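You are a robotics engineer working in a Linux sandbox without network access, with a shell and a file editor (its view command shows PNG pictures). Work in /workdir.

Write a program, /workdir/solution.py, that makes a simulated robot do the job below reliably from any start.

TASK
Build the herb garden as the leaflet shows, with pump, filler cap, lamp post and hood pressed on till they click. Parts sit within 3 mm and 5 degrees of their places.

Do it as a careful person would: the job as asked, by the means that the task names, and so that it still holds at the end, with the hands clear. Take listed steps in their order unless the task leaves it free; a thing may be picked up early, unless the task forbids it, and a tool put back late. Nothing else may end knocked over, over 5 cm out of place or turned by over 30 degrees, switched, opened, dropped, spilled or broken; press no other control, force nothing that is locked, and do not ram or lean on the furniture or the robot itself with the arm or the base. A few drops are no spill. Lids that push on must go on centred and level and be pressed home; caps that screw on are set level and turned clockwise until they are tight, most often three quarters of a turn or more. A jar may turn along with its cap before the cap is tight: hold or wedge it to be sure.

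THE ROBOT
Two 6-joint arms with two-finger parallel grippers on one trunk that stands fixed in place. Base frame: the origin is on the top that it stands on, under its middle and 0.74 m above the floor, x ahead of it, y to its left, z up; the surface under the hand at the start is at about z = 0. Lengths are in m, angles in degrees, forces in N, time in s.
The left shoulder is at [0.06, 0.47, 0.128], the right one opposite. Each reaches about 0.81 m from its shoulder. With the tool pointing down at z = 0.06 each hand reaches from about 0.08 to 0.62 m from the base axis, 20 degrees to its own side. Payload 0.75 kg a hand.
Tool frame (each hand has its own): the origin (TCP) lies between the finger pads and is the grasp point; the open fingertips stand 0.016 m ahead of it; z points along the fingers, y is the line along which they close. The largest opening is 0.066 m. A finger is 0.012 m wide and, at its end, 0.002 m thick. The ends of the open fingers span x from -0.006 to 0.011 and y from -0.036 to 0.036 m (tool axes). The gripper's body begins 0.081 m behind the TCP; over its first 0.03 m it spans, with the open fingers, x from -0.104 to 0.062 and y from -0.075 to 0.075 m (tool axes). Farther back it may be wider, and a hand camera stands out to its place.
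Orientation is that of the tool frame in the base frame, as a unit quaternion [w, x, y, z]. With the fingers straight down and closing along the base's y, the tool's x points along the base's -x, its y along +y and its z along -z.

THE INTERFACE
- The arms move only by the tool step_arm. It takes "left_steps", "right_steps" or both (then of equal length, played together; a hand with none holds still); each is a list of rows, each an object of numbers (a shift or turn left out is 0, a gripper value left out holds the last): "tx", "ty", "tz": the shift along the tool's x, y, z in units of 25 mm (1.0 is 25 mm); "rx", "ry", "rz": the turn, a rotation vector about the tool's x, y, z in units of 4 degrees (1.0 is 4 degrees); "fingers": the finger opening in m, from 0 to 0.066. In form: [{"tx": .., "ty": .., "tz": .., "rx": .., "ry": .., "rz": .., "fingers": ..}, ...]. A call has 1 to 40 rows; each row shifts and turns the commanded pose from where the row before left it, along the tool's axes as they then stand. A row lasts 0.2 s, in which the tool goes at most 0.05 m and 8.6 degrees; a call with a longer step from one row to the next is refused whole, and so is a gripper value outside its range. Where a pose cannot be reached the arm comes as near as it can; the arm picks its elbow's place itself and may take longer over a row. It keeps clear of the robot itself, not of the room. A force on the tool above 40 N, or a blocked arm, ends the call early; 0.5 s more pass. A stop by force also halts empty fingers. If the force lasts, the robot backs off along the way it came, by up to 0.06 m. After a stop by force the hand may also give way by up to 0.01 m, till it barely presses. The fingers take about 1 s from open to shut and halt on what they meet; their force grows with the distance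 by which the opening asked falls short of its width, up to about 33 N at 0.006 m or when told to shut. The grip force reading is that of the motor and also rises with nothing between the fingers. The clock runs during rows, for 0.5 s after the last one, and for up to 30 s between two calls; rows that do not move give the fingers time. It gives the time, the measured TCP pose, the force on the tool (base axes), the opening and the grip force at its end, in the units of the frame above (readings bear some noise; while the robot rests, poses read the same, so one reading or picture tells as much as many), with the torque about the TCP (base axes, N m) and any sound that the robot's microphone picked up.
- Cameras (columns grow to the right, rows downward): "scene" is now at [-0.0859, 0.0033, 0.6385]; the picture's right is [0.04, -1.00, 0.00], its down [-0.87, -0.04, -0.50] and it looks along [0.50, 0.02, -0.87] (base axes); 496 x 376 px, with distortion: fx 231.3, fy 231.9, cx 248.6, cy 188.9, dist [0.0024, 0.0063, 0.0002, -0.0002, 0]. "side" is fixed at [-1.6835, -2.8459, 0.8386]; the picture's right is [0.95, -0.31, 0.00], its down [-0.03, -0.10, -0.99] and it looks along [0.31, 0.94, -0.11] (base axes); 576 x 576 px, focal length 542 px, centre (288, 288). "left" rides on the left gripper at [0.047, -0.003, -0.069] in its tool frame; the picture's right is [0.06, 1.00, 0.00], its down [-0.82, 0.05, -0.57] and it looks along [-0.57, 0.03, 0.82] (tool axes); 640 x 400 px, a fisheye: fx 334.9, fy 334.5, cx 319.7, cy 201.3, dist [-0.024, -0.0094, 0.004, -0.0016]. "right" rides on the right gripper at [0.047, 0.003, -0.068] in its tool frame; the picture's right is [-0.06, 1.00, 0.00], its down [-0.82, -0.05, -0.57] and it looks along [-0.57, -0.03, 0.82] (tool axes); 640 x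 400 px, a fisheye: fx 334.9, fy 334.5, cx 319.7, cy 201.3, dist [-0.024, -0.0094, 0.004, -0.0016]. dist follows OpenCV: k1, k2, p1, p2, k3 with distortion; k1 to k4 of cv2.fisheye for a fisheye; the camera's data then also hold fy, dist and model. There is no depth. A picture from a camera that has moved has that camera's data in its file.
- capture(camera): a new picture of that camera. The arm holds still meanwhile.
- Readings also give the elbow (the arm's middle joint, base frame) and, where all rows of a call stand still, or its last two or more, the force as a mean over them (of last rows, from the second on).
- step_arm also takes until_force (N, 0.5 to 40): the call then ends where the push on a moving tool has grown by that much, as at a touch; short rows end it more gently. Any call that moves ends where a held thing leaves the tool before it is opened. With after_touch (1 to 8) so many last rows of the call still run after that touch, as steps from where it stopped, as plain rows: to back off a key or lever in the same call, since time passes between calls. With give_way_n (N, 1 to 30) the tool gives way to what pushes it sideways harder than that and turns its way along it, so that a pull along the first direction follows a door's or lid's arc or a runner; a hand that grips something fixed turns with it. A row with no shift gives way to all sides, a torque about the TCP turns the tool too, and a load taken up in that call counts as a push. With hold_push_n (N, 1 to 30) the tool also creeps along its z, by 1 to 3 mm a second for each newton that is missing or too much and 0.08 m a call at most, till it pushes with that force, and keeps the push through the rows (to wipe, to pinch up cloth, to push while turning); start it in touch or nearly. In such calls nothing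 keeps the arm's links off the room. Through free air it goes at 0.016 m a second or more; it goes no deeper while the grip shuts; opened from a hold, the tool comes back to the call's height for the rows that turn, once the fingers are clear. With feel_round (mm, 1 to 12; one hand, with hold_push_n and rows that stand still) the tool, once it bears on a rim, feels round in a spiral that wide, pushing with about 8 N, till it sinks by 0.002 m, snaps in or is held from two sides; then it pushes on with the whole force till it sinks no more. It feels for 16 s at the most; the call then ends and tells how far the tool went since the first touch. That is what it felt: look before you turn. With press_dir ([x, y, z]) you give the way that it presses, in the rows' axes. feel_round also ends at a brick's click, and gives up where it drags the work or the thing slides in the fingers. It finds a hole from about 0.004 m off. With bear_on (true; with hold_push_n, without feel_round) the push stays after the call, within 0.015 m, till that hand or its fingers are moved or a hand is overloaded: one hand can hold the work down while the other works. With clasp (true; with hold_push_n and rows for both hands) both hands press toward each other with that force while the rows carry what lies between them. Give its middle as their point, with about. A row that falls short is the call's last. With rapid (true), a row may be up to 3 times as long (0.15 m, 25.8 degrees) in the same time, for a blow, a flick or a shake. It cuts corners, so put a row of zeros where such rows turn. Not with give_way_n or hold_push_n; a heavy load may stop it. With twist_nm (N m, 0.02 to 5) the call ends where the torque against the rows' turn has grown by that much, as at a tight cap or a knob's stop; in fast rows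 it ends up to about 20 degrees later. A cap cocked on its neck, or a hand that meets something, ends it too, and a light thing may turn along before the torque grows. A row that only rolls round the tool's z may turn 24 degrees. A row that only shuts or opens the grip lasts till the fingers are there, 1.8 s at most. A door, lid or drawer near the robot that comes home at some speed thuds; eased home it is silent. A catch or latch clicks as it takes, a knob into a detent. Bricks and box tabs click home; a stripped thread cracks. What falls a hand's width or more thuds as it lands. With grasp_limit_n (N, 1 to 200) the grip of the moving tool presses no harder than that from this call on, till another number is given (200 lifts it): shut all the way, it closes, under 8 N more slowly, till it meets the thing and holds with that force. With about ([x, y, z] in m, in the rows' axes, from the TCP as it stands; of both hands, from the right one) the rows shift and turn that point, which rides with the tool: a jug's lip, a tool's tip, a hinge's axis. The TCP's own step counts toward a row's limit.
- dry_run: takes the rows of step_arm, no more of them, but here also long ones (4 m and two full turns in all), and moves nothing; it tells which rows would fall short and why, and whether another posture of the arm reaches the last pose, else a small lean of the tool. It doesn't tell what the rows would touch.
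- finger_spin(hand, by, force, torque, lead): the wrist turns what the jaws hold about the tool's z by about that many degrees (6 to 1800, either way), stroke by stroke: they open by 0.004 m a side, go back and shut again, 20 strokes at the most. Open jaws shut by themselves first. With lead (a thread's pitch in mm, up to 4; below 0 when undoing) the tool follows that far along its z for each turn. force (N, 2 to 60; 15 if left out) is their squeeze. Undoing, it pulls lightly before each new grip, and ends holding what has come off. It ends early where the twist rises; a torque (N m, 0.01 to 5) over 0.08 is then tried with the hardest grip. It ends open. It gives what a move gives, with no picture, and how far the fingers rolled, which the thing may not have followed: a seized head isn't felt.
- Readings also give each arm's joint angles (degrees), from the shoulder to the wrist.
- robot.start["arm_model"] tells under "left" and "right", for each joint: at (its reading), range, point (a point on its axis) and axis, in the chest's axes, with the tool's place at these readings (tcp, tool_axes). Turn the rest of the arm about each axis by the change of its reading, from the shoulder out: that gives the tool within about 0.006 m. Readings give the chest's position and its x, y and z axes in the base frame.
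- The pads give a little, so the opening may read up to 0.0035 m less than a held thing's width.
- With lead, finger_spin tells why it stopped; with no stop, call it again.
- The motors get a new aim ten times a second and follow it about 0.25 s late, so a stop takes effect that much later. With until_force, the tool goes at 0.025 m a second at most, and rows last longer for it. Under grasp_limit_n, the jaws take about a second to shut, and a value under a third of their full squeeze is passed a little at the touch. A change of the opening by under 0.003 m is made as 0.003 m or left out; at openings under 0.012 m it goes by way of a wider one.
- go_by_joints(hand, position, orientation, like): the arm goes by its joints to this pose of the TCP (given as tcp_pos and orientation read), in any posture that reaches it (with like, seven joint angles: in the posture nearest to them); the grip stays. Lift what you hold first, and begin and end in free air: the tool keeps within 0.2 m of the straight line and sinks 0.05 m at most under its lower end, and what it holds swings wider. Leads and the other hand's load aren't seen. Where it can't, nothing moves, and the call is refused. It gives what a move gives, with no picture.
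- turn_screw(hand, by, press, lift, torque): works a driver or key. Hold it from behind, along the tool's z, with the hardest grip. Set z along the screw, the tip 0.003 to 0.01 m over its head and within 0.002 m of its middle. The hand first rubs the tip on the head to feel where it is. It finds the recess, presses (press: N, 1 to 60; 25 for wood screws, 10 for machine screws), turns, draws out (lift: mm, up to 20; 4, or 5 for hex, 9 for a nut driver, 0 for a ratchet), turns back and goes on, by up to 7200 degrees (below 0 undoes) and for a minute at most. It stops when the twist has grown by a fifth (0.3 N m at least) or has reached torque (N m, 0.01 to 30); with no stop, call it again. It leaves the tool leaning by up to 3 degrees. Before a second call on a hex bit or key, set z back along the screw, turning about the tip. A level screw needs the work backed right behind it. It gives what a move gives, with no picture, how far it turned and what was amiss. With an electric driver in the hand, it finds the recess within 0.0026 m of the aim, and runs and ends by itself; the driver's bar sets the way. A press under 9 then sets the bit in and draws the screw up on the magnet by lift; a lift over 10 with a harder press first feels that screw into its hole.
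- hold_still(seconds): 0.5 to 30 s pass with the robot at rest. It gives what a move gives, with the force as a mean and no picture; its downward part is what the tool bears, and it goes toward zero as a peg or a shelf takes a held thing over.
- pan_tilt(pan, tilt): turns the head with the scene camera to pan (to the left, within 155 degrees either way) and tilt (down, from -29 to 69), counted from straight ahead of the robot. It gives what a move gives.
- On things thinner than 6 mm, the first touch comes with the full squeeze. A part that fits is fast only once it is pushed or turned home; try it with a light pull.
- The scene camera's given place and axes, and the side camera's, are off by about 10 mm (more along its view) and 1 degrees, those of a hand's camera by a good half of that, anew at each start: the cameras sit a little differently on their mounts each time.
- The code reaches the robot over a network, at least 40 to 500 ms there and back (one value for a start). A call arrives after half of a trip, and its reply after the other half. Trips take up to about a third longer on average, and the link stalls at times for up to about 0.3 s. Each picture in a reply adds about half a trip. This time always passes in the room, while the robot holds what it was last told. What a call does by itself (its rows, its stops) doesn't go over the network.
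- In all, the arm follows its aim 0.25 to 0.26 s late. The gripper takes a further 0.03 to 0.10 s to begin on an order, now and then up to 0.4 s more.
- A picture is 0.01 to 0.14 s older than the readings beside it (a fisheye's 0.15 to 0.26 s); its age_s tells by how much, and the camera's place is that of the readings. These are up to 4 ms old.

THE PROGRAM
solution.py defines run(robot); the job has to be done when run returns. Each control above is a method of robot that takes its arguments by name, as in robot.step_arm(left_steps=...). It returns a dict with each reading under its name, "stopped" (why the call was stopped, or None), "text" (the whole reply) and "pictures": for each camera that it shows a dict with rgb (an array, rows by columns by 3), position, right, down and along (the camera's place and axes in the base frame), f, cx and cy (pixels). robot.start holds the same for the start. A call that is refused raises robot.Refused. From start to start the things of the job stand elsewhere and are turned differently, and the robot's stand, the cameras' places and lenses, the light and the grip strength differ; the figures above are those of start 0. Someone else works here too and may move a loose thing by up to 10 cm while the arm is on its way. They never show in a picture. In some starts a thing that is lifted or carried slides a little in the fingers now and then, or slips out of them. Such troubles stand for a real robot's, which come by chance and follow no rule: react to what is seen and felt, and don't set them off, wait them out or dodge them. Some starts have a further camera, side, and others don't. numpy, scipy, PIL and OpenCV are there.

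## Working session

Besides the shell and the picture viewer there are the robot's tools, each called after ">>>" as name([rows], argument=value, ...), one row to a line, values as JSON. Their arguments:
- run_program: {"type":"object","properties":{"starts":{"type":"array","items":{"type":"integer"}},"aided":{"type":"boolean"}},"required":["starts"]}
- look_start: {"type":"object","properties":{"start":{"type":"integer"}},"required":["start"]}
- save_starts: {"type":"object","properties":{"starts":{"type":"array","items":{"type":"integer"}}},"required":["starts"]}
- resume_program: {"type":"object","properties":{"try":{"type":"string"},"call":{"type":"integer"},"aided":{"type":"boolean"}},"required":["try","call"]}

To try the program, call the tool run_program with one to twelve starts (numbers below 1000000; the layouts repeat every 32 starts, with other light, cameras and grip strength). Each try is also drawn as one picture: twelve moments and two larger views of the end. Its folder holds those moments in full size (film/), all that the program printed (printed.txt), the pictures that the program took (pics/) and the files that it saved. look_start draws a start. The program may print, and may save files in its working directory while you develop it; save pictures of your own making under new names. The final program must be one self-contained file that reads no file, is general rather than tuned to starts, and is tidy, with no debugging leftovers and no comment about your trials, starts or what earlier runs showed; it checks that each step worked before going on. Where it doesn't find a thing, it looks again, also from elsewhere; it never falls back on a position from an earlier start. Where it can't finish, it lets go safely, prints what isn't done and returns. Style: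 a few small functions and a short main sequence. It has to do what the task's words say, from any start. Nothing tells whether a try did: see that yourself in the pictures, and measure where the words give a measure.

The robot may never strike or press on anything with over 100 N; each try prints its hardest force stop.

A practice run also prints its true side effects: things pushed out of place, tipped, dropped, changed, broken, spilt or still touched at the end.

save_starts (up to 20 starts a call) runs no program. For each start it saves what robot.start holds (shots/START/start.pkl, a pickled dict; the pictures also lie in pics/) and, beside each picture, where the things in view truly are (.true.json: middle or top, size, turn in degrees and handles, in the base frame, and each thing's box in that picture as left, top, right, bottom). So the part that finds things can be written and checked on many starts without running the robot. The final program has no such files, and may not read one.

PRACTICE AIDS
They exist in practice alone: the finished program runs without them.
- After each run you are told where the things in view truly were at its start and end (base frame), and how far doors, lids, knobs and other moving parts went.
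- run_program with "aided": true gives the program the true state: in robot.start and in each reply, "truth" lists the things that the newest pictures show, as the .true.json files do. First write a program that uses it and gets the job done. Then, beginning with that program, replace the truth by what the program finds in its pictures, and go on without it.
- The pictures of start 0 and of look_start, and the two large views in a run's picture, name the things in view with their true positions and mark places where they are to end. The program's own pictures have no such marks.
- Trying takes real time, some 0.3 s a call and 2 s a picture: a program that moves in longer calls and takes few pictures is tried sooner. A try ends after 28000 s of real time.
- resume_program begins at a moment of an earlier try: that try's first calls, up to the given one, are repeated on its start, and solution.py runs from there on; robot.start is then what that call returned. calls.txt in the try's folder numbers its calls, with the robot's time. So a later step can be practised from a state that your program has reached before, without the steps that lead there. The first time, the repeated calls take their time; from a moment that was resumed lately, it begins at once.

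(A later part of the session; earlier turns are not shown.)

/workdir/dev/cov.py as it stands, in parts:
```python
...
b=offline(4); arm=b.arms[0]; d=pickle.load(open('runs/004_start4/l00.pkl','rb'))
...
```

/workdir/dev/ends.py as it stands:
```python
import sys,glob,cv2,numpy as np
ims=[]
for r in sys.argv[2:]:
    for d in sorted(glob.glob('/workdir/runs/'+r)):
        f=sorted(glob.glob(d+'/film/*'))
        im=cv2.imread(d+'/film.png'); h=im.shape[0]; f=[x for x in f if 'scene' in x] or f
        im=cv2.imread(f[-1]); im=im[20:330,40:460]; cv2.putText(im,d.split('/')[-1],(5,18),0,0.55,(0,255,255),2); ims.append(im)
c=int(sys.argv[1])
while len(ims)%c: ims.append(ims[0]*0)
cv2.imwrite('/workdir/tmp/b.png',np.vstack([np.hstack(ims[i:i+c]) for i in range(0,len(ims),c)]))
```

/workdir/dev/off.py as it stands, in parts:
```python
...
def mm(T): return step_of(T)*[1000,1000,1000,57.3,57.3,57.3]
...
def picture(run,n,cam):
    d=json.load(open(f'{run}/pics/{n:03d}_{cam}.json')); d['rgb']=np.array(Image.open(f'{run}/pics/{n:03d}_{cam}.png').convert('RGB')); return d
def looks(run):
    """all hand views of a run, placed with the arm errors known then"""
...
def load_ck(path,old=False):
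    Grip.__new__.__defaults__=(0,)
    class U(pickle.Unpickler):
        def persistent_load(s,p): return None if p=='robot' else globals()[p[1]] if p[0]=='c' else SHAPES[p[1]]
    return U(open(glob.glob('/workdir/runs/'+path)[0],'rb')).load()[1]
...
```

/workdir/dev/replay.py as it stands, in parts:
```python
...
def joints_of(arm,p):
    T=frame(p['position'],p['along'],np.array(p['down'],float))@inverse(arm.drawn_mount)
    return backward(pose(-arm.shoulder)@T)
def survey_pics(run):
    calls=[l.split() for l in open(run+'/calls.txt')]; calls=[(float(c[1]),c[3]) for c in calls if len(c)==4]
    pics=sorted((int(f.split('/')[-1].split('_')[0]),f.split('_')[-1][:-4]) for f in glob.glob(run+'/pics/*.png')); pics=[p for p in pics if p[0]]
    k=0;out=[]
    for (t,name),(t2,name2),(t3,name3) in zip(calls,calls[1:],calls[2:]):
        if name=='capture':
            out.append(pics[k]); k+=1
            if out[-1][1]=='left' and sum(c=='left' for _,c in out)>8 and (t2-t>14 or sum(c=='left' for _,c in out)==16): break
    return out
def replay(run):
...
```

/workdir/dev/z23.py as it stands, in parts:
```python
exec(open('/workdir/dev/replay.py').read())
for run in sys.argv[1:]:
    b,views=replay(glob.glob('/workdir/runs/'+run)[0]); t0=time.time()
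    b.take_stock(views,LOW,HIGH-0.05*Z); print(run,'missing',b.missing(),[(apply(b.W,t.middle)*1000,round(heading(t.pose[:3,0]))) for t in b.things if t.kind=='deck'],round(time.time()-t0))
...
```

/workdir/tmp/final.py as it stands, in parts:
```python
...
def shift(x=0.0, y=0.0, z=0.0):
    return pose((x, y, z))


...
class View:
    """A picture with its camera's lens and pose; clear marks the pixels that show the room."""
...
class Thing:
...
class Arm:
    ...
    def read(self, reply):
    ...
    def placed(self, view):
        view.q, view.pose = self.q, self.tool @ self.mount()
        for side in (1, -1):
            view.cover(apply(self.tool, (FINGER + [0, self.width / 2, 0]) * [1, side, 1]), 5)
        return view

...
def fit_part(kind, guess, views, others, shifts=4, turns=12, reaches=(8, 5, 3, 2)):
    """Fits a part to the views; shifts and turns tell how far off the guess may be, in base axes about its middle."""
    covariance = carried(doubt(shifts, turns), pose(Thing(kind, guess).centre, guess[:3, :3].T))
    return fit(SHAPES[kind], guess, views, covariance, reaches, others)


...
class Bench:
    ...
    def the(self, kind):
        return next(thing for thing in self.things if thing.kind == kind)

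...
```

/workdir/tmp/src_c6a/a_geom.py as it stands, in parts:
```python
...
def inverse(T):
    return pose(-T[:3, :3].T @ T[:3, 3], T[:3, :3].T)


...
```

>>> run_program(starts=[263,262,232,233,235,236,237,238,239,240,242,243])

```text
start 263: the program ran to its end; ended at 1615 s after 711 calls; force stops 0; side effects: none; picture: runs/034_start263/film.png
truly, at the start (base frame, m): level float middle [0.411, 0.349, 0.06], turned -90.0 degrees; pot deck middle [0.44, 0.049, 0.033], turned -90.0 degrees; net pot middle [0.159, 0.209, 0.019], turned 86.0 degrees; seed plug middle [0.272, 0.51, 0.013], turned 20.0 degrees; seedling dome middle [0.223, -0.161, 0.036], turned -90.0 degrees; net pot middle [0.466, 0.376, 0.042], turned 58.0 degrees; seed plug middle [0.191, 0.524, 0.013], turned 180.0 degrees; seedling dome middle [0.305, -0.161, 0.036], turned -90.0 degrees; net pot middle [0.256, 0.246, 0.042], turned 168.0 degrees; seed plug middle [0.33, 0.424, 0.045], turned -99.0 degrees; seedling dome middle [0.387, -0.161, 0.036], turned -90.0 degrees; net pot middle [0.272, 0.416, 0.042], turned 9.0 degrees; seed plug middle [0.381, 0.447, 0.045], turned 89.0 degrees; seedling dome middle [0.469, -0.161, 0.036], turned -90.0 degrees; water pump middle [0.348, 0.362, 0.031], turned 146.0 degrees; filler cap middle [0.406, 0.279, 0.023], turned 90.0 degrees
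truly, at the end (base frame, m): level float middle [0.213, 0.049, 0.066], turned -57.0 degrees; pot deck middle [0.255, 0.049, 0.1], turned -90.0 degrees; net pot middle [0.256, 0.167, 0.081], turned -92.0 degrees; seed plug middle [0.257, 0.104, 0.088], turned -151.0 degrees; seedling dome middle [0.256, 0.166, 0.115], turned -159.0 degrees; net pot middle [0.256, 0.105, 0.081], turned 14.0 degrees; seed plug middle [0.256, 0.166, 0.088], turned 57.0 degrees; seedling dome middle [0.256, 0.104, 0.115], turned -146.0 degrees; net pot middle [0.256, -0.07, 0.081], turned 178.0 degrees; seed plug middle [0.256, -0.069, 0.088], turned -66.0 degrees; seedling dome middle [0.256, -0.008, 0.115], turned -148.0 degrees; net pot middle [0.256, -0.007, 0.081], turned -62.0 degrees; seed plug middle [0.256, -0.008, 0.088], turned 135.0 degrees; seedling dome middle [0.256, -0.07, 0.115], turned -52.0 degrees; filler cap middle [0.255, 0.049, 0.113], turned 13.0 degrees; lamp post middle [0.332, 0.049, 0.191], turned 90.0 degrees
Trying again: the left arm did not arrive (stopped in row 14 (left hand): the held thing left the tool; the commanded pose is now the measured one)
Trying again: the pot is not to be seen where it was
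The herb garden is built.

start 262: the program ran to its end; ended at 1281 s after 660 calls; force stops 0; side effects: none; picture: runs/034_start262/film.png
truly, at the start (base frame, m): level float middle [0.411, 0.299, 0.06], turned -90.0 degrees; pot deck middle [0.44, -0.001, 0.033], turned -90.0 degrees; net pot middle [0.236, 0.219, 0.042], turned -90.0 degrees; seed plug middle [0.19, 0.394, 0.045], turned -180.0 degrees; seedling dome middle [0.223, -0.211, 0.036], turned -90.0 degrees; net pot middle [0.303, 0.399, 0.042], turned -160.0 degrees; seed plug middle [0.146, 0.233, 0.013], turned -95.0 degrees; seedling dome middle [0.305, -0.211, 0.036], turned -90.0 degrees; net pot middle [0.318, 0.266, 0.042], turned 17.0 degrees; seed plug middle [0.363, 0.423, 0.045], turned -91.0 degrees; seedling dome middle [0.387, -0.211, 0.036], turned -90.0 degrees; net pot middle [0.604, 0.343, 0.026], turned -19.0 degrees; seed plug middle [0.379, 0.246, 0.045], turned -102.0 degrees; seedling dome middle [0.469, -0.211, 0.036], turned -90.0 degrees; water pump middle [0.467, 0.193, 0.031], turned 3.0 degrees; filler cap middle [0.436, 0.367, 0.023], turned -35.0 degrees
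truly, at the end (base frame, m): level float middle [0.213, -0.001, 0.066], turned -80.0 degrees; pot deck middle [0.256, -0.001, 0.1], turned -90.0 degrees; net pot middle [0.256, -0.119, 0.081], turned -41.0 degrees; seed plug middle [0.256, -0.058, 0.088], turned -66.0 degrees; seedling dome middle [0.255, 0.116, 0.115], turned -90.0 degrees; net pot middle [0.256, 0.056, 0.081], turned 96.0 degrees; seed plug middle [0.255, 0.055, 0.088], turned 36.0 degrees; seedling dome middle [0.256, 0.055, 0.115], turned -158.0 degrees; net pot middle [0.256, -0.057, 0.081], turned -74.0 degrees; seed plug middle [0.254, 0.116, 0.088], turned -91.0 degrees; seedling dome middle [0.256, -0.057, 0.115], turned 175.0 degrees; net pot middle [0.255, 0.116, 0.081], turned 150.0 degrees; seed plug middle [0.255, -0.118, 0.088], turned -49.0 degrees; seedling dome middle [0.256, -0.119, 0.115], turned -51.0 degrees; water pump middle [0.271, -0.001, 0.045], turned -89.0 degrees; filler cap middle [0.256, -0.001, 0.113], turned 128.0 degrees
Trying again: the deck did not come along
Trying again: the plug is not to be seen where it was
The herb garden is built.

start 232: the program ran to its end; ended at 1245 s after 648 calls; force stops 0; side effects: none; picture: runs/034_start232/film.png
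truly, at the start (base frame, m): level float middle [0.411, 0.299, 0.06], turned -90.0 degrees; pot deck middle [0.44, -0.001, 0.033], turned -90.0 degrees; net pot middle [0.236, 0.219, 0.042], turned -90.0 degrees; seed plug middle [0.36, 0.463, 0.013], turned -178.0 degrees; seedling dome middle [0.093, -0.182, 0.026], turned 73.0 degrees; net pot middle [0.312, 0.368, 0.042], turned -87.0 degrees; seed plug middle [0.15, 0.228, 0.013], turned 74.0 degrees; seedling dome middle [0.305, -0.211, 0.036], turned -90.0 degrees; net pot middle [0.375, 0.206, 0.042], turned 108.0 degrees; seed plug middle [0.389, 0.336, 0.045], turned -6.0 degrees; seedling dome middle [0.387, -0.211, 0.036], turned -90.0 degrees; net pot middle [0.321, 0.299, 0.042], turned -90.0 degrees; seed plug middle [0.156, 0.349, 0.013], turned -56.0 degrees; seedling dome middle [0.469, -0.211, 0.036], turned -90.0 degrees; water pump middle [0.482, 0.201, 0.031], turned 63.0 degrees; filler cap middle [0.493, 0.281, 0.023], turned -7.0 degrees
truly, at the end (base frame, m): pot deck middle [0.256, 0.0, 0.1], turned -90.0 degrees; net pot middle [0.257, -0.119, 0.081], turned -33.0 degrees; seed plug middle [0.255, 0.054, 0.088], turned 90.0 degrees; seedling dome middle [0.257, -0.119, 0.115], turned 178.0 degrees; net pot middle [0.256, 0.117, 0.081], turned -150.0 degrees; seed plug middle [0.257, -0.056, 0.088], turned 75.0 degrees; seedling dome middle [0.256, 0.117, 0.115], turned -167.0 degrees; net pot middle [0.256, -0.057, 0.081], turned 156.0 degrees; seed plug middle [0.257, -0.119, 0.088], turned 41.0 degrees; seedling dome middle [0.255, 0.056, 0.115], turned -130.0 degrees; net pot middle [0.256, 0.055, 0.081], turned -36.0 degrees; seed plug middle [0.257, 0.117, 0.088], turned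 -116.0 degrees; seedling dome middle [0.256, -0.057, 0.115], turned -64.0 degrees; filler cap middle [0.256, 0.0, 0.113], turned -66.0 degrees; lamp post middle [0.332, -0.001, 0.191], turned 89.0 degrees; lamp hood middle [0.287, -0.001, 0.31], turned -90.0 degrees
Trying again: the cap is not to be seen where it was
The herb garden is built.

start 233: the program ran to its end; ended at 1179 s after 583 calls; force stops 0; side effects: none; picture: runs/034_start233/film.png
truly, at the start (base frame, m): level float middle [0.411, 0.299, 0.06], turned -90.0 degrees; pot deck middle [0.44, -0.001, 0.033], turned -90.0 degrees; net pot middle [0.199, 0.257, 0.042], turned 73.0 degrees; seed plug middle [0.19, 0.324, 0.045], turned 132.0 degrees; seedling dome middle [0.223, -0.211, 0.036], turned -90.0 degrees; net pot middle [0.273, 0.293, 0.042], turned 15.0 degrees; seed plug middle [0.484, 0.322, 0.045], turned 54.0 degrees; seedling dome middle [0.305, -0.211, 0.036], turned -90.0 degrees; net pot middle [0.391, 0.201, 0.042], turned 80.0 degrees; seed plug middle [0.336, 0.284, 0.045], turned 148.0 degrees; seedling dome middle [0.387, -0.211, 0.036], turned -90.0 degrees; net pot middle [0.299, 0.361, 0.042], turned -84.0 degrees; seed plug middle [0.483, 0.412, 0.045], turned -57.0 degrees; seedling dome middle [0.469, -0.211, 0.036], turned -90.0 degrees; water pump middle [0.382, 0.367, 0.031], turned 151.0 degrees; filler cap middle [0.474, 0.259, 0.023], turned -90.0 degrees
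truly, at the end (base frame, m): level float middle [0.213, -0.001, 0.066], turned -81.0 degrees; pot deck middle [0.256, -0.002, 0.1], turned -90.0 degrees; net pot middle [0.256, -0.058, 0.081], turned -59.0 degrees; seed plug middle [0.255, -0.058, 0.088], turned -134.0 degrees; seedling dome middle [0.256, 0.116, 0.115], turned -146.0 degrees; net pot middle [0.256, 0.055, 0.081], turned 104.0 degrees; seed plug middle [0.255, 0.054, 0.088], turned -47.0 degrees; seedling dome middle [0.256, 0.055, 0.115], turned -118.0 degrees; net pot middle [0.256, -0.12, 0.081], turned 136.0 degrees; seed plug middle [0.256, -0.119, 0.088], turned -138.0 degrees; seedling dome middle [0.256, -0.058, 0.115], turned 96.0 degrees; net pot middle [0.255, 0.116, 0.081], turned -117.0 degrees; seed plug middle [0.256, 0.116, 0.088], turned -180.0 degrees; seedling dome middle [0.256, -0.12, 0.115], turned -30.0 degrees; filler cap middle [0.256, -0.002, 0.113], turned 39.0 degrees; lamp post middle [0.332, -0.001, 0.191], turned 90.0 degrees
The herb garden is built.

start 235: the program ran to its end; ended at 1116 s after 599 calls; force stops 0; side effects: none; picture: runs/034_start235/film.png
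truly, at the start (base frame, m): level float middle [0.411, 0.299, 0.06], turned -90.0 degrees; pot deck middle [0.44, -0.001, 0.033], turned -90.0 degrees; net pot middle [0.158, 0.251, 0.019], turned 109.0 degrees; seed plug middle [0.257, 0.425, 0.045], turned -4.0 degrees; seedling dome middle [0.223, -0.211, 0.036], turned -90.0 degrees; net pot middle [0.376, 0.374, 0.042], turned 34.0 degrees; seed plug middle [0.195, 0.306, 0.045], turned -66.0 degrees; seedling dome middle [0.305, -0.211, 0.036], turned -90.0 degrees; net pot middle [0.188, 0.371, 0.042], turned 51.0 degrees; seed plug middle [0.452, 0.462, 0.013], turned 164.0 degrees; seedling dome middle [0.387, -0.211, 0.036], turned -90.0 degrees; net pot middle [0.298, 0.362, 0.042], turned 47.0 degrees; seed plug middle [0.364, 0.243, 0.045], turned -98.0 degrees; seedling dome middle [0.469, -0.211, 0.036], turned -90.0 degrees; water pump middle [0.478, 0.318, 0.031], turned 94.0 degrees; filler cap middle [0.423, 0.208, 0.023], turned -140.0 degrees
truly, at the end (base frame, m): level float middle [0.213, -0.001, 0.066], turned -70.0 degrees; pot deck middle [0.256, -0.001, 0.1], turned -90.0 degrees; net pot middle [0.256, 0.117, 0.081], turned -176.0 degrees; seed plug middle [0.256, 0.056, 0.088], turned -115.0 degrees; seedling dome middle [0.256, 0.117, 0.115], turned -95.0 degrees; net pot middle [0.255, 0.056, 0.081], turned 52.0 degrees; seed plug middle [0.255, -0.057, 0.088], turned 65.0 degrees; seedling dome middle [0.255, 0.056, 0.115], turned -111.0 degrees; net pot middle [0.256, -0.057, 0.081], turned -175.0 degrees; seed plug middle [0.256, 0.118, 0.088], turned -117.0 degrees; seedling dome middle [0.256, -0.057, 0.115], turned 47.0 degrees; net pot middle [0.256, -0.119, 0.081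], turned 124.0 degrees; seed plug middle [0.256, -0.118, 0.088], turned -30.0 degrees; seedling dome middle [0.256, -0.119, 0.115], turned 0.0 degrees; filler cap middle [0.256, -0.001, 0.113], turned -140.0 degrees; lamp post middle [0.332, -0.001, 0.191], turned 90.0 degrees
The herb garden is built.

start 236: the program ran to its end; ended at 1261 s after 670 calls; force stops 0; side effects: none; picture: runs/034_start236/film.png
truly, at the start (base frame, m): level float middle [0.411, 0.299, 0.06], turned -90.0 degrees; pot deck middle [0.44, -0.001, 0.033], turned -90.0 degrees; net pot middle [0.404, 0.243, 0.042], turned 114.0 degrees; seed plug middle [0.249, 0.418, 0.045], turned -42.0 degrees; seedling dome middle [0.223, -0.211, 0.036], turned -90.0 degrees; net pot middle [0.249, 0.263, 0.042], turned -5.0 degrees; seed plug middle [0.452, 0.373, 0.045], turned 151.0 degrees; seedling dome middle [0.305, -0.211, 0.036], turned -90.0 degrees; net pot middle [0.21, 0.335, 0.042], turned 36.0 degrees; seed plug middle [0.357, 0.422, 0.045], turned 125.0 degrees; seedling dome middle [0.387, -0.211, 0.036], turned -90.0 degrees; net pot middle [0.379, 0.354, 0.042], turned 96.0 degrees; seed plug middle [0.544, 0.412, 0.013], turned 98.0 degrees; seedling dome middle [0.469, -0.211, 0.036], turned -90.0 degrees; water pump middle [0.48, 0.19, 0.031], turned -172.0 degrees; filler cap middle [0.497, 0.29, 0.023], turned 139.0 degrees
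truly, at the end (base frame, m): level float middle [0.215, 0.001, 0.066], turned -73.0 degrees; pot deck middle [0.258, 0.0, 0.1], turned -90.0 degrees; net pot middle [0.256, -0.057, 0.081], turned 163.0 degrees; seed plug middle [0.256, -0.056, 0.088], turned 41.0 degrees; seedling dome middle [0.257, -0.12, 0.115], turned -22.0 degrees; net pot middle [0.257, -0.119, 0.081], turned -146.0 degrees; seed plug middle [0.257, -0.119, 0.088], turned -146.0 degrees; seedling dome middle [0.257, 0.117, 0.115], turned -156.0 degrees; net pot middle [0.257, 0.055, 0.081], turned 135.0 degrees; seed plug middle [0.256, 0.055, 0.088], turned 15.0 degrees; seedling dome middle [0.257, 0.055, 0.115], turned -6.0 degrees; net pot middle [0.257, 0.117, 0.081], turned 72.0 degrees; seed plug middle [0.258, 0.118, 0.088], turned -19.0 degrees; seedling dome middle [0.256, -0.057, 0.115], turned -9.0 degrees; filler cap middle [0.258, 0.0, 0.113], turned -84.0 degrees; lamp post middle [0.334, 0.001, 0.191], turned 91.0 degrees
Trying again: out of reach
The herb garden is built.

start 237: the program ran to its end; ended at 1359 s after 653 calls; force stops 0; side effects: none; picture: runs/034_start237/film.png
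truly, at the start (base frame, m): level float middle [0.411, 0.299, 0.06], turned -90.0 degrees; pot deck middle [0.44, -0.001, 0.033], turned -90.0 degrees; net pot middle [0.258, 0.204, 0.042], turned -10.0 degrees; seed plug middle [0.212, 0.361, 0.045], turned 24.0 degrees; seedling dome middle [0.223, -0.211, 0.036], turned -90.0 degrees; net pot middle [0.256, 0.291, 0.042], turned -123.0 degrees; seed plug middle [0.214, 0.42, 0.045], turned 159.0 degrees; seedling dome middle [0.305, -0.211, 0.036], turned -90.0 degrees; net pot middle [0.321, 0.219, 0.042], turned -90.0 degrees; seed plug middle [0.445, 0.463, 0.013], turned -2.0 degrees; seedling dome middle [0.387, -0.211, 0.036], turned -90.0 degrees; net pot middle [0.37, 0.367, 0.042], turned -91.0 degrees; seed plug middle [0.453, 0.332, 0.045], turned -115.0 degrees; seedling dome middle [0.469, -0.211, 0.036], turned -90.0 degrees; water pump middle [0.287, 0.38, 0.031], turned -82.0 degrees; filler cap middle [0.368, 0.296, 0.023], turned -7.0 degrees
truly, at the end (base frame, m): level float middle [0.213, 0.0, 0.066], turned -94.0 degrees; pot deck middle [0.255, -0.001, 0.1], turned -90.0 degrees; net pot middle [0.255, 0.117, 0.081], turned 40.0 degrees; seed plug middle [0.255, -0.12, 0.088], turned -144.0 degrees; seedling dome middle [0.255, 0.116, 0.115], turned -165.0 degrees; net pot middle [0.255, -0.057, 0.081], turned 82.0 degrees; seed plug middle [0.256, 0.056, 0.088], turned 55.0 degrees; seedling dome middle [0.256, 0.055, 0.115], turned -157.0 degrees; net pot middle [0.256, -0.12, 0.081], turned -38.0 degrees; seed plug middle [0.255, 0.118, 0.088], turned -178.0 degrees; seedling dome middle [0.256, -0.057, 0.115], turned 24.0 degrees; net pot middle [0.256, 0.055, 0.081], turned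 170.0 degrees; seed plug middle [0.255, -0.056, 0.088], turned -117.0 degrees; seedling dome middle [0.256, -0.12, 0.115], turned -30.0 degrees; filler cap middle [0.255, -0.001, 0.113], turned 133.0 degrees; lamp post middle [0.332, 0.0, 0.191], turned 90.0 degrees
Trying again: the pump is not to be seen where it was
Trying again: out of reach
The herb garden is built.

start 238: the program ran to its end; ended at 1053 s after 568 calls; force stops 0; side effects: none; picture: runs/034_start238/film.png
truly, at the start (base frame, m): level float middle [0.411, 0.299, 0.06], turned -90.0 degrees; pot deck middle [0.431, 0.061, 0.033], turned -91.0 degrees; net pot middle [0.236, 0.219, 0.042], turned -90.0 degrees; seed plug middle [0.311, 0.426, 0.045], turned -79.0 degrees; seedling dome middle [0.223, -0.211, 0.036], turned -90.0 degrees; net pot middle [0.216, 0.348, 0.042], turned 77.0 degrees; seed plug middle [0.36, 0.291, 0.045], turned 158.0 degrees; seedling dome middle [0.305, -0.211, 0.036], turned -90.0 degrees; net pot middle [0.306, 0.197, 0.042], turned -97.0 degrees; seed plug middle [0.31, 0.368, 0.045], turned 123.0 degrees; seedling dome middle [0.387, -0.211, 0.036], turned -90.0 degrees; net pot middle [0.469, 0.458, 0.02], turned -11.0 degrees; seed plug middle [0.481, 0.353, 0.045], turned -59.0 degrees; seedling dome middle [0.469, -0.211, 0.036], turned -90.0 degrees; water pump middle [0.5, 0.418, 0.031], turned -5.0 degrees; filler cap middle [0.5, 0.278, 0.023], turned -88.0 degrees
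truly, at the end (base frame, m): level float middle [0.213, 0.0, 0.066], turned -81.0 degrees; pot deck middle [0.257, -0.001, 0.1], turned -90.0 degrees; net pot middle [0.257, -0.057, 0.081], turned -67.0 degrees; seed plug middle [0.255, 0.116, 0.088], turned -78.0 degrees; seedling dome middle [0.256, 0.116, 0.115], turned -117.0 degrees; net pot middle [0.256, 0.054, 0.081], turned 152.0 degrees; seed plug middle [0.255, -0.119, 0.088], turned -151.0 degrees; seedling dome middle [0.256, 0.055, 0.115], turned -127.0 degrees; net pot middle [0.256, -0.119, 0.081], turned -39.0 degrees; seed plug middle [0.256, -0.057, 0.088], turned -21.0 degrees; seedling dome middle [0.257, -0.057, 0.115], turned 62.0 degrees; net pot middle [0.256, 0.117, 0.081], turned 102.0 degrees; seed plug middle [0.255, 0.055, 0.088], turned -179.0 degrees; seedling dome middle [0.256, -0.12, 0.115], turned -79.0 degrees; filler cap middle [0.257, -0.001, 0.113], turned 73.0 degrees; lamp post middle [0.332, -0.001, 0.191], turned 91.0 degrees
The herb garden is built.

start 239: the program ran to its end; ended at 1009 s after 556 calls; force stops 0; side effects: none; picture: runs/034_start239/film.png
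truly, at the start (base frame, m): level float middle [0.411, 0.299, 0.06], turned -90.0 degrees; pot deck middle [0.44, -0.001, 0.033], turned -90.0 degrees; net pot middle [0.209, 0.402, 0.042], turned 6.0 degrees; seed plug middle [0.311, 0.231, 0.045], turned -80.0 degrees; seedling dome middle [0.223, -0.211, 0.036], turned -90.0 degrees; net pot middle [0.224, 0.291, 0.042], turned 82.0 degrees; seed plug middle [0.337, 0.374, 0.045], turned 26.0 degrees; seedling dome middle [0.305, -0.211, 0.036], turned -90.0 degrees; net pot middle [0.383, 0.231, 0.042], turned 9.0 degrees; seed plug middle [0.453, 0.193, 0.045], turned -38.0 degrees; seedling dome middle [0.394, -0.204, 0.036], turned -68.0 degrees; net pot middle [0.427, 0.357, 0.042], turned -22.0 degrees; seed plug middle [0.357, 0.464, 0.013], turned -163.0 degrees; seedling dome middle [0.469, -0.211, 0.036], turned -90.0 degrees; water pump middle [0.504, 0.402, 0.031], turned 42.0 degrees; filler cap middle [0.481, 0.278, 0.023], turned 21.0 degrees
truly, at the end (base frame, m): pot deck middle [0.256, -0.001, 0.1], turned -90.0 degrees; net pot middle [0.255, 0.117, 0.081], turned 42.0 degrees; seed plug middle [0.256, -0.119, 0.088], turned -8.0 degrees; seedling dome middle [0.256, 0.117, 0.115], turned -104.0 degrees; net pot middle [0.256, -0.057, 0.081], turned -173.0 degrees; seed plug middle [0.256, 0.054, 0.088], turned -97.0 degrees; seedling dome middle [0.255, 0.055, 0.115], turned -157.0 degrees; net pot middle [0.256, -0.118, 0.081], turned 108.0 degrees; seed plug middle [0.255, -0.057, 0.088], turned -47.0 degrees; seedling dome middle [0.256, -0.057, 0.115], turned -8.0 degrees; net pot middle [0.255, 0.054, 0.081], turned -105.0 degrees; seed plug middle [0.255, 0.117, 0.088], turned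 150.0 degrees; seedling dome middle [0.256, -0.119, 0.115], turned -13.0 degrees; water pump middle [0.271, 0.0, 0.045], turned -90.0 degrees; filler cap middle [0.256, -0.001, 0.113], turned 134.0 degrees; lamp post middle [0.332, 0.0, 0.191], turned 91.0 degrees
The herb garden is built.

start 240: the program ran to its end; ended at 1139 s after 619 calls; force stops 0; side effects: none; picture: runs/034_start240/film.png
truly, at the start (base frame, m): level float middle [0.411, 0.299, 0.06], turned -90.0 degrees; pot deck middle [0.44, -0.001, 0.033], turned -90.0 degrees; net pot middle [0.211, 0.211, 0.042], turned 124.0 degrees; seed plug middle [0.339, 0.349, 0.045], turned -26.0 degrees; seedling dome middle [0.223, -0.211, 0.036], turned -90.0 degrees; net pot middle [0.196, 0.29, 0.042], turned 119.0 degrees; seed plug middle [0.286, 0.356, 0.045], turned 8.0 degrees; seedling dome middle [0.305, -0.211, 0.036], turned -90.0 degrees; net pot middle [0.309, 0.203, 0.042], turned 132.0 degrees; seed plug middle [0.358, 0.291, 0.045], turned 151.0 degrees; seedling dome middle [0.387, -0.211, 0.036], turned -90.0 degrees; net pot middle [0.31, 0.418, 0.042], turned -21.0 degrees; seed plug middle [0.237, 0.384, 0.045], turned -138.0 degrees; seedling dome middle [0.469, -0.211, 0.036], turned -90.0 degrees; water pump middle [0.472, 0.316, 0.031], turned -14.0 degrees; filler cap middle [0.391, 0.22, 0.023], turned -172.0 degrees
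truly, at the end (base frame, m): level float middle [0.212, -0.001, 0.066], turned -71.0 degrees; pot deck middle [0.255, -0.001, 0.1], turned -90.0 degrees; net pot middle [0.255, -0.057, 0.081], turned 164.0 degrees; seed plug middle [0.255, 0.056, 0.088], turned -106.0 degrees; seedling dome middle [0.256, 0.117, 0.115], turned -120.0 degrees; net pot middle [0.256, 0.055, 0.081], turned -122.0 degrees; seed plug middle [0.256, -0.056, 0.088], turned 169.0 degrees; seedling dome middle [0.256, 0.056, 0.115], turned -114.0 degrees; net pot middle [0.256, -0.119, 0.081], turned 170.0 degrees; seed plug middle [0.255, -0.118, 0.088], turned 4.0 degrees; seedling dome middle [0.256, -0.057, 0.115], turned -27.0 degrees; net pot middle [0.255, 0.117, 0.081], turned -159.0 degrees; seed plug middle [0.256, 0.118, 0.088], turned -63.0 degrees; seedling dome middle [0.255, -0.119, 0.115], turned 29.0 degrees; water pump middle [0.271, -0.001, 0.045], turned 90.0 degrees; filler cap middle [0.255, -0.001, 0.113], turned 167.0 degrees
The herb garden is built.

start 242: the program ran to its end; ended at 1355 s after 713 calls; force stops 0; side effects: none; picture: runs/034_start242/film.png
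truly, at the start (base frame, m): level float middle [0.411, 0.299, 0.06], turned -90.0 degrees; pot deck middle [0.44, -0.001, 0.033], turned -90.0 degrees; net pot middle [0.252, 0.201, 0.042], turned 78.0 degrees; seed plug middle [0.271, 0.375, 0.045], turned 140.0 degrees; seedling dome middle [0.223, -0.211, 0.036], turned -90.0 degrees; net pot middle [0.204, 0.283, 0.042], turned -103.0 degrees; seed plug middle [0.425, 0.347, 0.045], turned 116.0 degrees; seedling dome middle [0.32, -0.198, 0.036], turned 178.0 degrees; net pot middle [0.334, 0.229, 0.042], turned 10.0 degrees; seed plug middle [0.49, 0.421, 0.045], turned 158.0 degrees; seedling dome middle [0.387, -0.211, 0.036], turned -90.0 degrees; net pot middle [0.298, 0.296, 0.042], turned -86.0 degrees; seed plug middle [0.372, 0.32, 0.045], turned -84.0 degrees; seedling dome middle [0.469, -0.211, 0.036], turned -90.0 degrees; water pump middle [0.327, 0.376, 0.031], turned -89.0 degrees; filler cap middle [0.49, 0.33, 0.023], turned 111.0 degrees
truly, at the end (base frame, m): level float middle [0.214, -0.001, 0.066], turned -62.0 degrees; pot deck middle [0.255, 0.0, 0.1], turned -90.0 degrees; net pot middle [0.256, -0.118, 0.081], turned 117.0 degrees; seed plug middle [0.256, -0.057, 0.088], turned -131.0 degrees; seedling dome middle [0.256, 0.055, 0.115], turned -79.0 degrees; net pot middle [0.256, 0.055, 0.081], turned -166.0 degrees; seed plug middle [0.256, 0.055, 0.088], turned 129.0 degrees; seedling dome middle [0.256, 0.117, 0.115], turned 109.0 degrees; net pot middle [0.256, -0.057, 0.081], turned 14.0 degrees; seed plug middle [0.256, 0.117, 0.088], turned -71.0 degrees; seedling dome middle [0.256, -0.057, 0.115], turned -98.0 degrees; net pot middle [0.256, 0.117, 0.081], turned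 -22.0 degrees; seed plug middle [0.256, -0.119, 0.088], turned 147.0 degrees; seedling dome middle [0.256, -0.119, 0.115], turned -26.0 degrees; filler cap middle [0.255, 0.0, 0.113], turned -137.0 degrees; lamp post middle [0.332, -0.001, 0.191], turned 89.0 degrees
The herb garden is built.

start 243: the program ran to its end; ended at 1544 s after 768 calls; force stops 0; side effects: none; picture: runs/034_start243/film.png
truly, at the start (base frame, m): level float middle [0.411, 0.299, 0.06], turned -90.0 degrees; pot deck middle [0.44, -0.001, 0.033], turned -90.0 degrees; net pot middle [0.143, 0.213, 0.019], turned 86.0 degrees; seed plug middle [0.483, 0.211, 0.045], turned -86.0 degrees; seedling dome middle [0.169, -0.216, 0.03], turned -110.0 degrees; net pot middle [0.32, 0.296, 0.042], turned -27.0 degrees; seed plug middle [0.302, 0.462, 0.013], turned -15.0 degrees; seedling dome middle [0.305, -0.211, 0.036], turned -90.0 degrees; net pot middle [0.284, 0.217, 0.042], turned -179.0 degrees; seed plug middle [0.223, 0.472, 0.013], turned 10.0 degrees; seedling dome middle [0.387, -0.211, 0.036], turned -90.0 degrees; net pot middle [0.39, 0.25, 0.042], turned -5.0 degrees; seed plug middle [0.426, 0.463, 0.013], turned -16.0 degrees; seedling dome middle [0.469, -0.211, 0.036], turned -90.0 degrees; water pump middle [0.503, 0.353, 0.031], turned -8.0 degrees; filler cap middle [0.47, 0.281, 0.023], turned -61.0 degrees
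truly, at the end (base frame, m): level float middle [0.214, -0.001, 0.066], turned -67.0 degrees; pot deck middle [0.256, -0.002, 0.1], turned -90.0 degrees; net pot middle [0.257, 0.117, 0.081], turned 119.0 degrees; seed plug middle [0.256, -0.119, 0.088], turned -68.0 degrees; seedling dome middle [0.256, -0.12, 0.115], turned 126.0 degrees; net pot middle [0.256, 0.055, 0.081], turned -58.0 degrees; seed plug middle [0.256, -0.057, 0.088], turned 121.0 degrees; seedling dome middle [0.256, 0.116, 0.115], turned -172.0 degrees; net pot middle [0.256, -0.12, 0.081], turned -128.0 degrees; seed plug middle [0.256, 0.055, 0.088], turned -104.0 degrees; seedling dome middle [0.256, 0.054, 0.115], turned -23.0 degrees; net pot middle [0.256, -0.058, 0.081], turned -16.0 degrees; seed plug middle [0.257, 0.117, 0.088], turned -163.0 degrees; seedling dome middle [0.256, -0.058, 0.115], turned -69.0 degrees; filler cap middle [0.256, -0.002, 0.113], turned -107.0 degrees; lamp post middle [0.332, -0.001, 0.191], turned 89.0 degrees
Trying again: the pump did not come along
Trying again: the pump is not to be seen where it was
The herb garden is built.
```

```bash
cd /workdir && python dev/ends.py 4 '034_*'
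```

```text
(no output)
```

View /workdir/tmp/b.png

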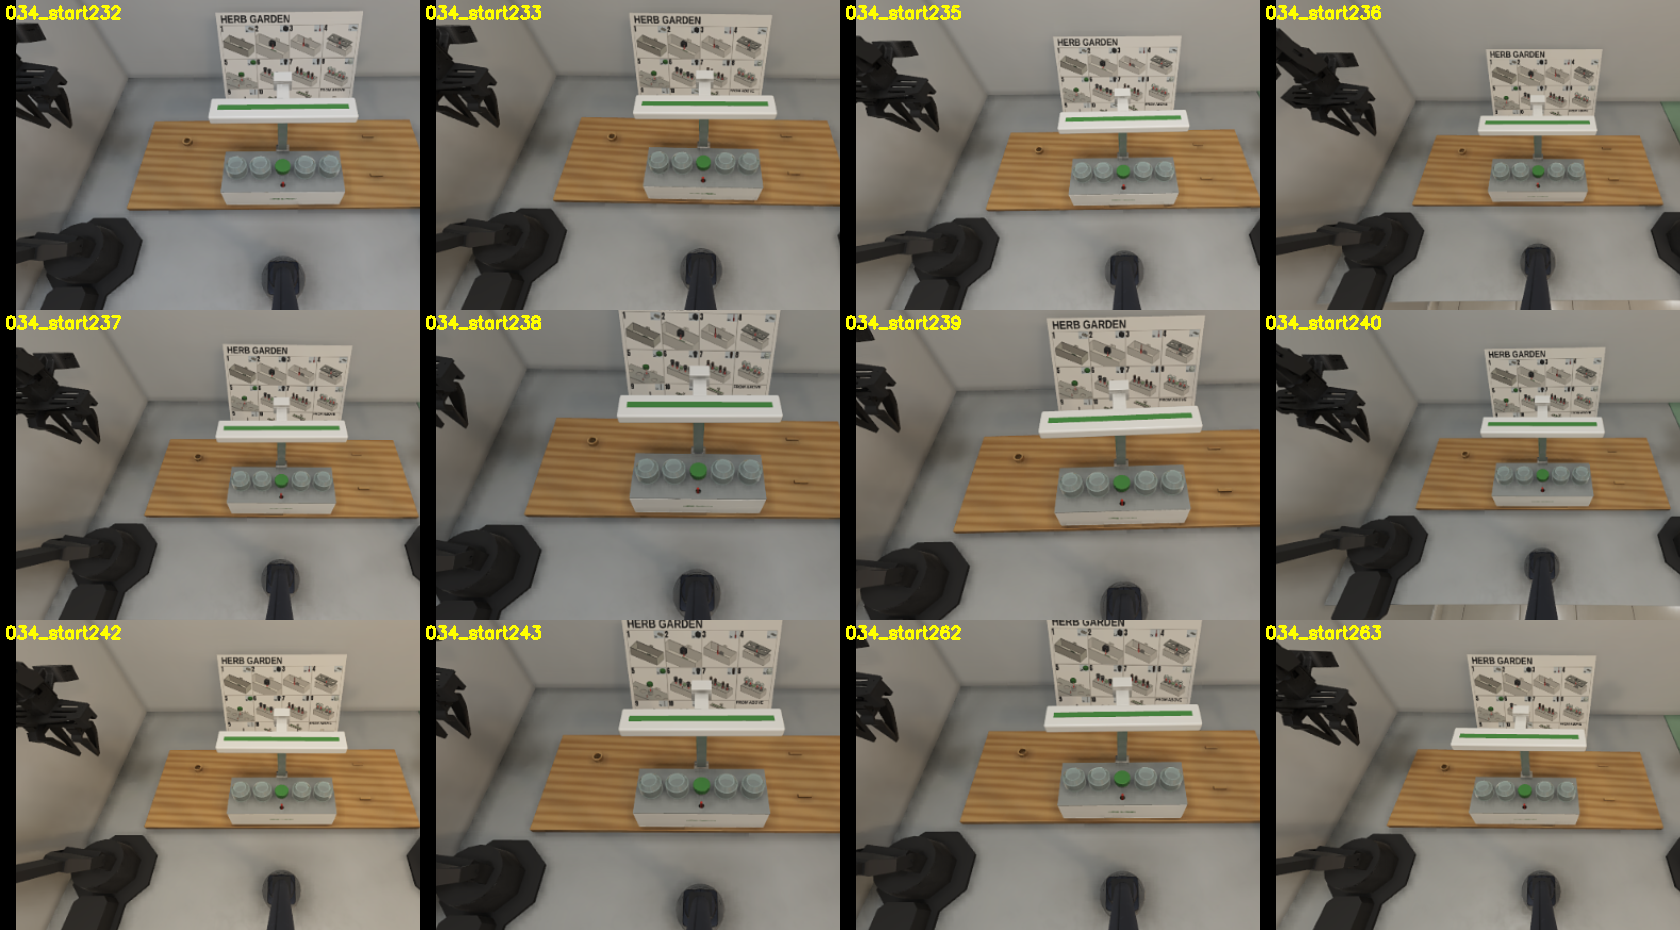

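```bash
cd /workdir && cat > dev/z24.py <<'EOF'
exec(open('/workdir/dev/replay.py').read())
run=glob.glob('/workdir/runs/'+sys.argv[1])[0]; b,views=replay(run); last=max(v.n for v in views); tank=b.the('tank'); T0=tank.pose
pics=sorted((int(f.split('/')[-1].split('_')[0]),f.split('_')[-1][:-4]) for f in glob.glob(run+'/pics/*.png'))
for n,c in pics:
    if n<=last or c not in('left','right') or n>int(sys.argv[2]): continue
    arm=b.arms[c=='right']; p=picture(run,n,c); arm.q=joints_of(arm,p); arm.width=0.04; v=arm.placed(View(p)); out=[]
    deck=Thing('deck',T0@shift(z=.067))
    for kind,T,oth in(('tank',T0,[]),('tank',T0,[deck]),('deck',deck.pose,[])):
        f=fit_part(kind,T,[v],oth,(2,2,.5),(.1,.1,.5),(16,12,8,5,3,2)); d=mm(inverse(T)@f.pose)
        out.append('%s %.2f %4d (%5.1f %5.1f %4.1f)'%(kind,f.share,f.count,d[0],d[1],d[5]) if f.share>.45 and f.count>30 else ' '*33)
    if ''.join(out).strip(): print(n,c[0],*out)
EOF
OMP_NUM_THREADS=1 python dev/z24.py 034_start236 900
```

```text
122 l tank 0.46  270 (  1.3  -0.6  0.2)                                                                    
131 l tank 0.64  275 (  1.2  -1.2  0.2) tank 0.63  257 (  1.2  -1.1  0.2)                                  
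146 l tank 0.65  347 (  0.1   0.4  0.0) tank 0.99   97 (  0.1   0.3  0.0)                                  
148 l tank 0.61  304 (  0.1   0.7  0.0) tank 0.98   93 (  0.1   0.6  0.1)                                  
159 l tank 0.71  391 (  2.0   1.3  0.1) tank 0.98  125 (  2.0   1.3  0.1)                                  
163 l tank 0.75   52 (  0.5  -1.1  0.0) tank 0.75   52 (  0.5  -1.1  0.0)                                  
172 l tank 0.69  531 (  1.8   2.5  0.1) tank 0.88  140 (  2.1   0.6  0.2)                                  
177 l tank 0.70  522 (  2.2   1.9  0.1) tank 0.87  139 (  2.5   1.4  0.1)                                  
187 l tank 0.76  537 (  2.0   1.5  0.1) tank 1.00  139 (  2.3   1.2  0.2)                                  
191 l tank 0.96   70 (  0.2   1.0  0.3) tank 0.96   70 (  0.2   1.0  0.3)                                  
221 l                                   tank 0.79   98 (  3.5   1.2 -0.1) deck 0.91  282 (  2.7   0.8 -0.1)
236 l                                   tank 0.97   32 (  2.8   0.6 -0.1) deck 0.73  255 (  2.5   0.8 -0.1)
241 l                                   tank 0.97   37 (  3.1   1.7 -0.0) deck 0.68  246 (  2.9   1.1 -0.0)
255 l                                   tank 0.97   34 (  2.9   1.1 -0.0) deck 0.73  260 (  2.7   1.2 -0.0)
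267 l                                                                     deck 0.63   81 (  2.6   1.7 -0.1)
271 l                                                                     deck 0.57   83 (  2.6   1.9 -0.0)
290 l                                                                     deck 0.69   84 (  2.2   1.6 -0.1)
293 l tank 0.59  438 (  0.7  -1.9  0.7) tank 0.90  227 (  0.6  -2.0  0.7) deck 0.90  189 (  0.2   0.8  0.0)
302 l                                   tank 0.64   92 (  2.7   0.4  0.8)                                  
305 l                                   tank 0.65   91 (  2.9   0.9  0.6)                                  
324 l                                   tank 0.62   90 (  2.5   1.1  0.5) deck 0.49  134 (  2.1  -3.6 -0.2)
334 l                                   tank 0.70  117 (  3.5   1.9 -0.2) deck 0.48  177 (  1.5   1.5 -0.1)
338 l                                   tank 0.69  121 (  3.6   1.5 -0.1)                                  
352 l                                   tank 0.69  122 (  3.1   1.5  0.0) deck 0.46  183 (  1.2   1.2  0.0)
355 l tank 0.97   34 (  0.7  -2.4 -0.1) tank 0.97   34 (  0.7  -2.4 -0.1)                                  
364 l                                   tank 0.65  190 (  2.8   1.7  0.3) deck 0.71  149 (  1.4   1.6 -0.1)
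368 l                                   tank 0.74  169 (  1.8   1.7  0.6) deck 0.75  142 (  1.3   1.7 -0.1)
381 l                                   tank 0.74  167 (  1.7   1.6  0.6) deck 0.67  147 (  1.2   0.6 -0.1)
392 l tank 0.52  301 (  2.1  -0.5  0.3) tank 0.89  130 (  2.3   0.1  0.2) deck 0.63  125 (  2.2  -0.0 -0.2)
397 l tank 0.50  303 (  2.3  -0.5  0.3) tank 0.94  129 (  2.6   0.2  0.3) deck 0.63  123 (  2.4  -0.0 -0.1)
410 l tank 0.48  293 (  2.2  -0.4  0.3) tank 0.94  128 (  2.4   0.2  0.3) deck 0.61  119 (  2.2  -0.0 -0.1)
413 l tank 0.53  280 (  1.7   0.2  0.2) tank 0.92  132 (  1.6  -0.0  0.2) deck 0.56  113 (  1.9   1.0 -0.3)
432 l tank 0.51  288 (  2.0  -0.5  0.4) tank 0.88  122 (  2.4   0.3  0.3) deck 0.76  120 (  2.0   0.0 -0.1)
442 l                                   tank 0.59  105 (  4.1   1.6 -0.1)                                  
445 l                                   tank 0.60   90 (  2.2   1.2  0.3) deck 0.46  156 (  1.6  -3.8  0.0)
454 l                                   tank 0.69   87 (  2.4   0.6  0.8) deck 0.50  155 (  1.8  -3.6 -0.0)
463 l                                   tank 0.80   86 (  2.5   1.9 -0.5)                                  
468 l                                   tank 0.80   74 (  2.8   1.8 -0.4)                                  
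482 l                                   tank 0.73   71 (  4.3   0.4 -0.2)                                  
493 l                                   tank 0.84   70 (  1.3   1.2  0.5)                                  
496 l                                   tank 0.85  121 (  1.6   0.8  0.4)                                  
515 l                                   tank 0.82  128 (  1.6   1.4  0.4) deck 0.46  247 (  2.0  -3.2  0.4)
518 r                                   tank 0.62   56 ( -0.5   4.4 -0.1) deck 0.53  263 (  2.7  -1.2 -0.3)
531 r                                                                     deck 0.58   81 (  2.5   0.5 -0.1)
543 r                                                                     deck 0.51   78 (  2.4  -0.3  0.1)
545 r                                                                     deck 0.53   81 (  2.7   0.1  0.1)
556 r tank 0.51  207 (  1.4   5.7 -0.3) tank 0.67  115 (  1.6   4.6 -0.2) deck 0.49   65 (  0.5   0.9  0.0)
564 r                                                                     deck 0.57   80 (  2.6   0.7  0.0)
579 r                                                                     deck 0.46   78 (  2.6   0.9 -0.1)
593 r                                   tank 0.88   57 (  2.0   1.4  0.1)                                  
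602 r                                   tank 0.62   86 (  3.0   2.4 -0.8)                                  
613 r                                   tank 0.77  117 (  2.2   0.9  0.6)                                  
617 r                                   tank 0.73  113 (  2.2   1.0  0.7)                                  
626 r                                   tank 0.77  116 (  2.2   1.4  0.6)                                  
637 r                                   tank 0.88  104 (  2.5   1.7  0.3)                                  
641 r                                   tank 0.87   95 (  2.4   1.7  0.4)                                  
653 r                                   tank 0.77  101 (  2.0   1.5  0.3)                                  
656 r tank 0.95   57 ( -0.4   4.4 -0.2) tank 0.95   57 ( -0.4   4.4 -0.2)                                  
663 r                                   tank 0.55   92 (  2.1   1.3 -0.0)                                  
666 r                                   tank 0.64   50 ( -1.8   1.3  0.1)                                  
679 r                                   tank 0.48   48 ( -6.2   1.1  0.1) deck 0.71   35 (  1.7   0.2 -0.3)
685 r                                   tank 0.56  210 (  2.0   0.7  0.1) deck 0.45  231 (  2.0   0.4 -0.2)
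```

```bash
cd /workdir && cat > dev/z25.py <<'EOF'
exec(open('/workdir/dev/off.py').read())
rows=[]
for run in sorted(glob.glob('/workdir/runs/02[4579]_*')):
    name=run.split('/')[-1]; s=int(name.split('start')[1])
    try: L=looks(name); b=load_ck(name+'/ck_s-1.pkl')
    except Exception as e: continue
    O=b.the('tank').pose; ds=list(L.values())
    ks=[i for i,d in enumerate(ds) if d['load']=='deck']
    if not ks or ks[-1]+1>=len(ds): continue
    d=ds[ks[-1]+1]; T=dict(d['things'])['tank']; belief=mm(inverse(O)@T)[[0,1,5]]
    y0=-.8+50*(s%32 in(7,10)); tr=None
    for e in ds[ks[-1]::-1]:
        p=[t for t in e['truth'] or [] if t['name']=='water pump' and abs(t['centre'][0]-.271)<.008 and t['centre'][2]<.047]
        if p: tr=np.array(p[0]['centre'][:2])*1000-[271.2,y0]; break
    if tr is not None: rows.append((name,belief,tr))
B=np.array([r[1][:2] for r in rows]);Tr=np.array([r[2] for r in rows]); Tr-=np.median(Tr,0)
print(len(rows),'true slide sd',Tr.std(0),'belief-true mean',(B-Tr).mean(0),'sd',(B-Tr).std(0),'yaw sd',np.std([r[1][2] for r in rows]))
for r,t in zip(rows,Tr):
    if np.hypot(*t)>.9 or np.hypot(*r[1][:2])>1.2: print(r[0],'belief',r[1],'true',t)
EOF
OMP_NUM_THREADS=1 python dev/z25.py
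```

```text
48 true slide sd [0.25 0.37] belief-true mean [0.   0.22] sd [0.38 0.35] yaw sd 0.13263963643871762
024_start129 belief [0.08 0.76 0.03] true [0. 1.]
024_start134 belief [-0.31  0.63  0.07] true [0. 1.]
024_start138 belief [0.64 0.86 0.32] true [1. 1.]
024_start139 belief [-0.51  1.2   0.04] true [0. 1.]
025_start148 belief [-0.49  0.9   0.06] true [0. 1.]
025_start149 belief [-1.15  1.24  0.11] true [-1.  1.]
027_start165 belief [0.57 0.6  0.07] true [1. 1.]
027_start170 belief [0.3  0.56 0.04] true [0. 1.]
029_start188 belief [-1.36 -0.05  0.73] true [0. 0.]
```

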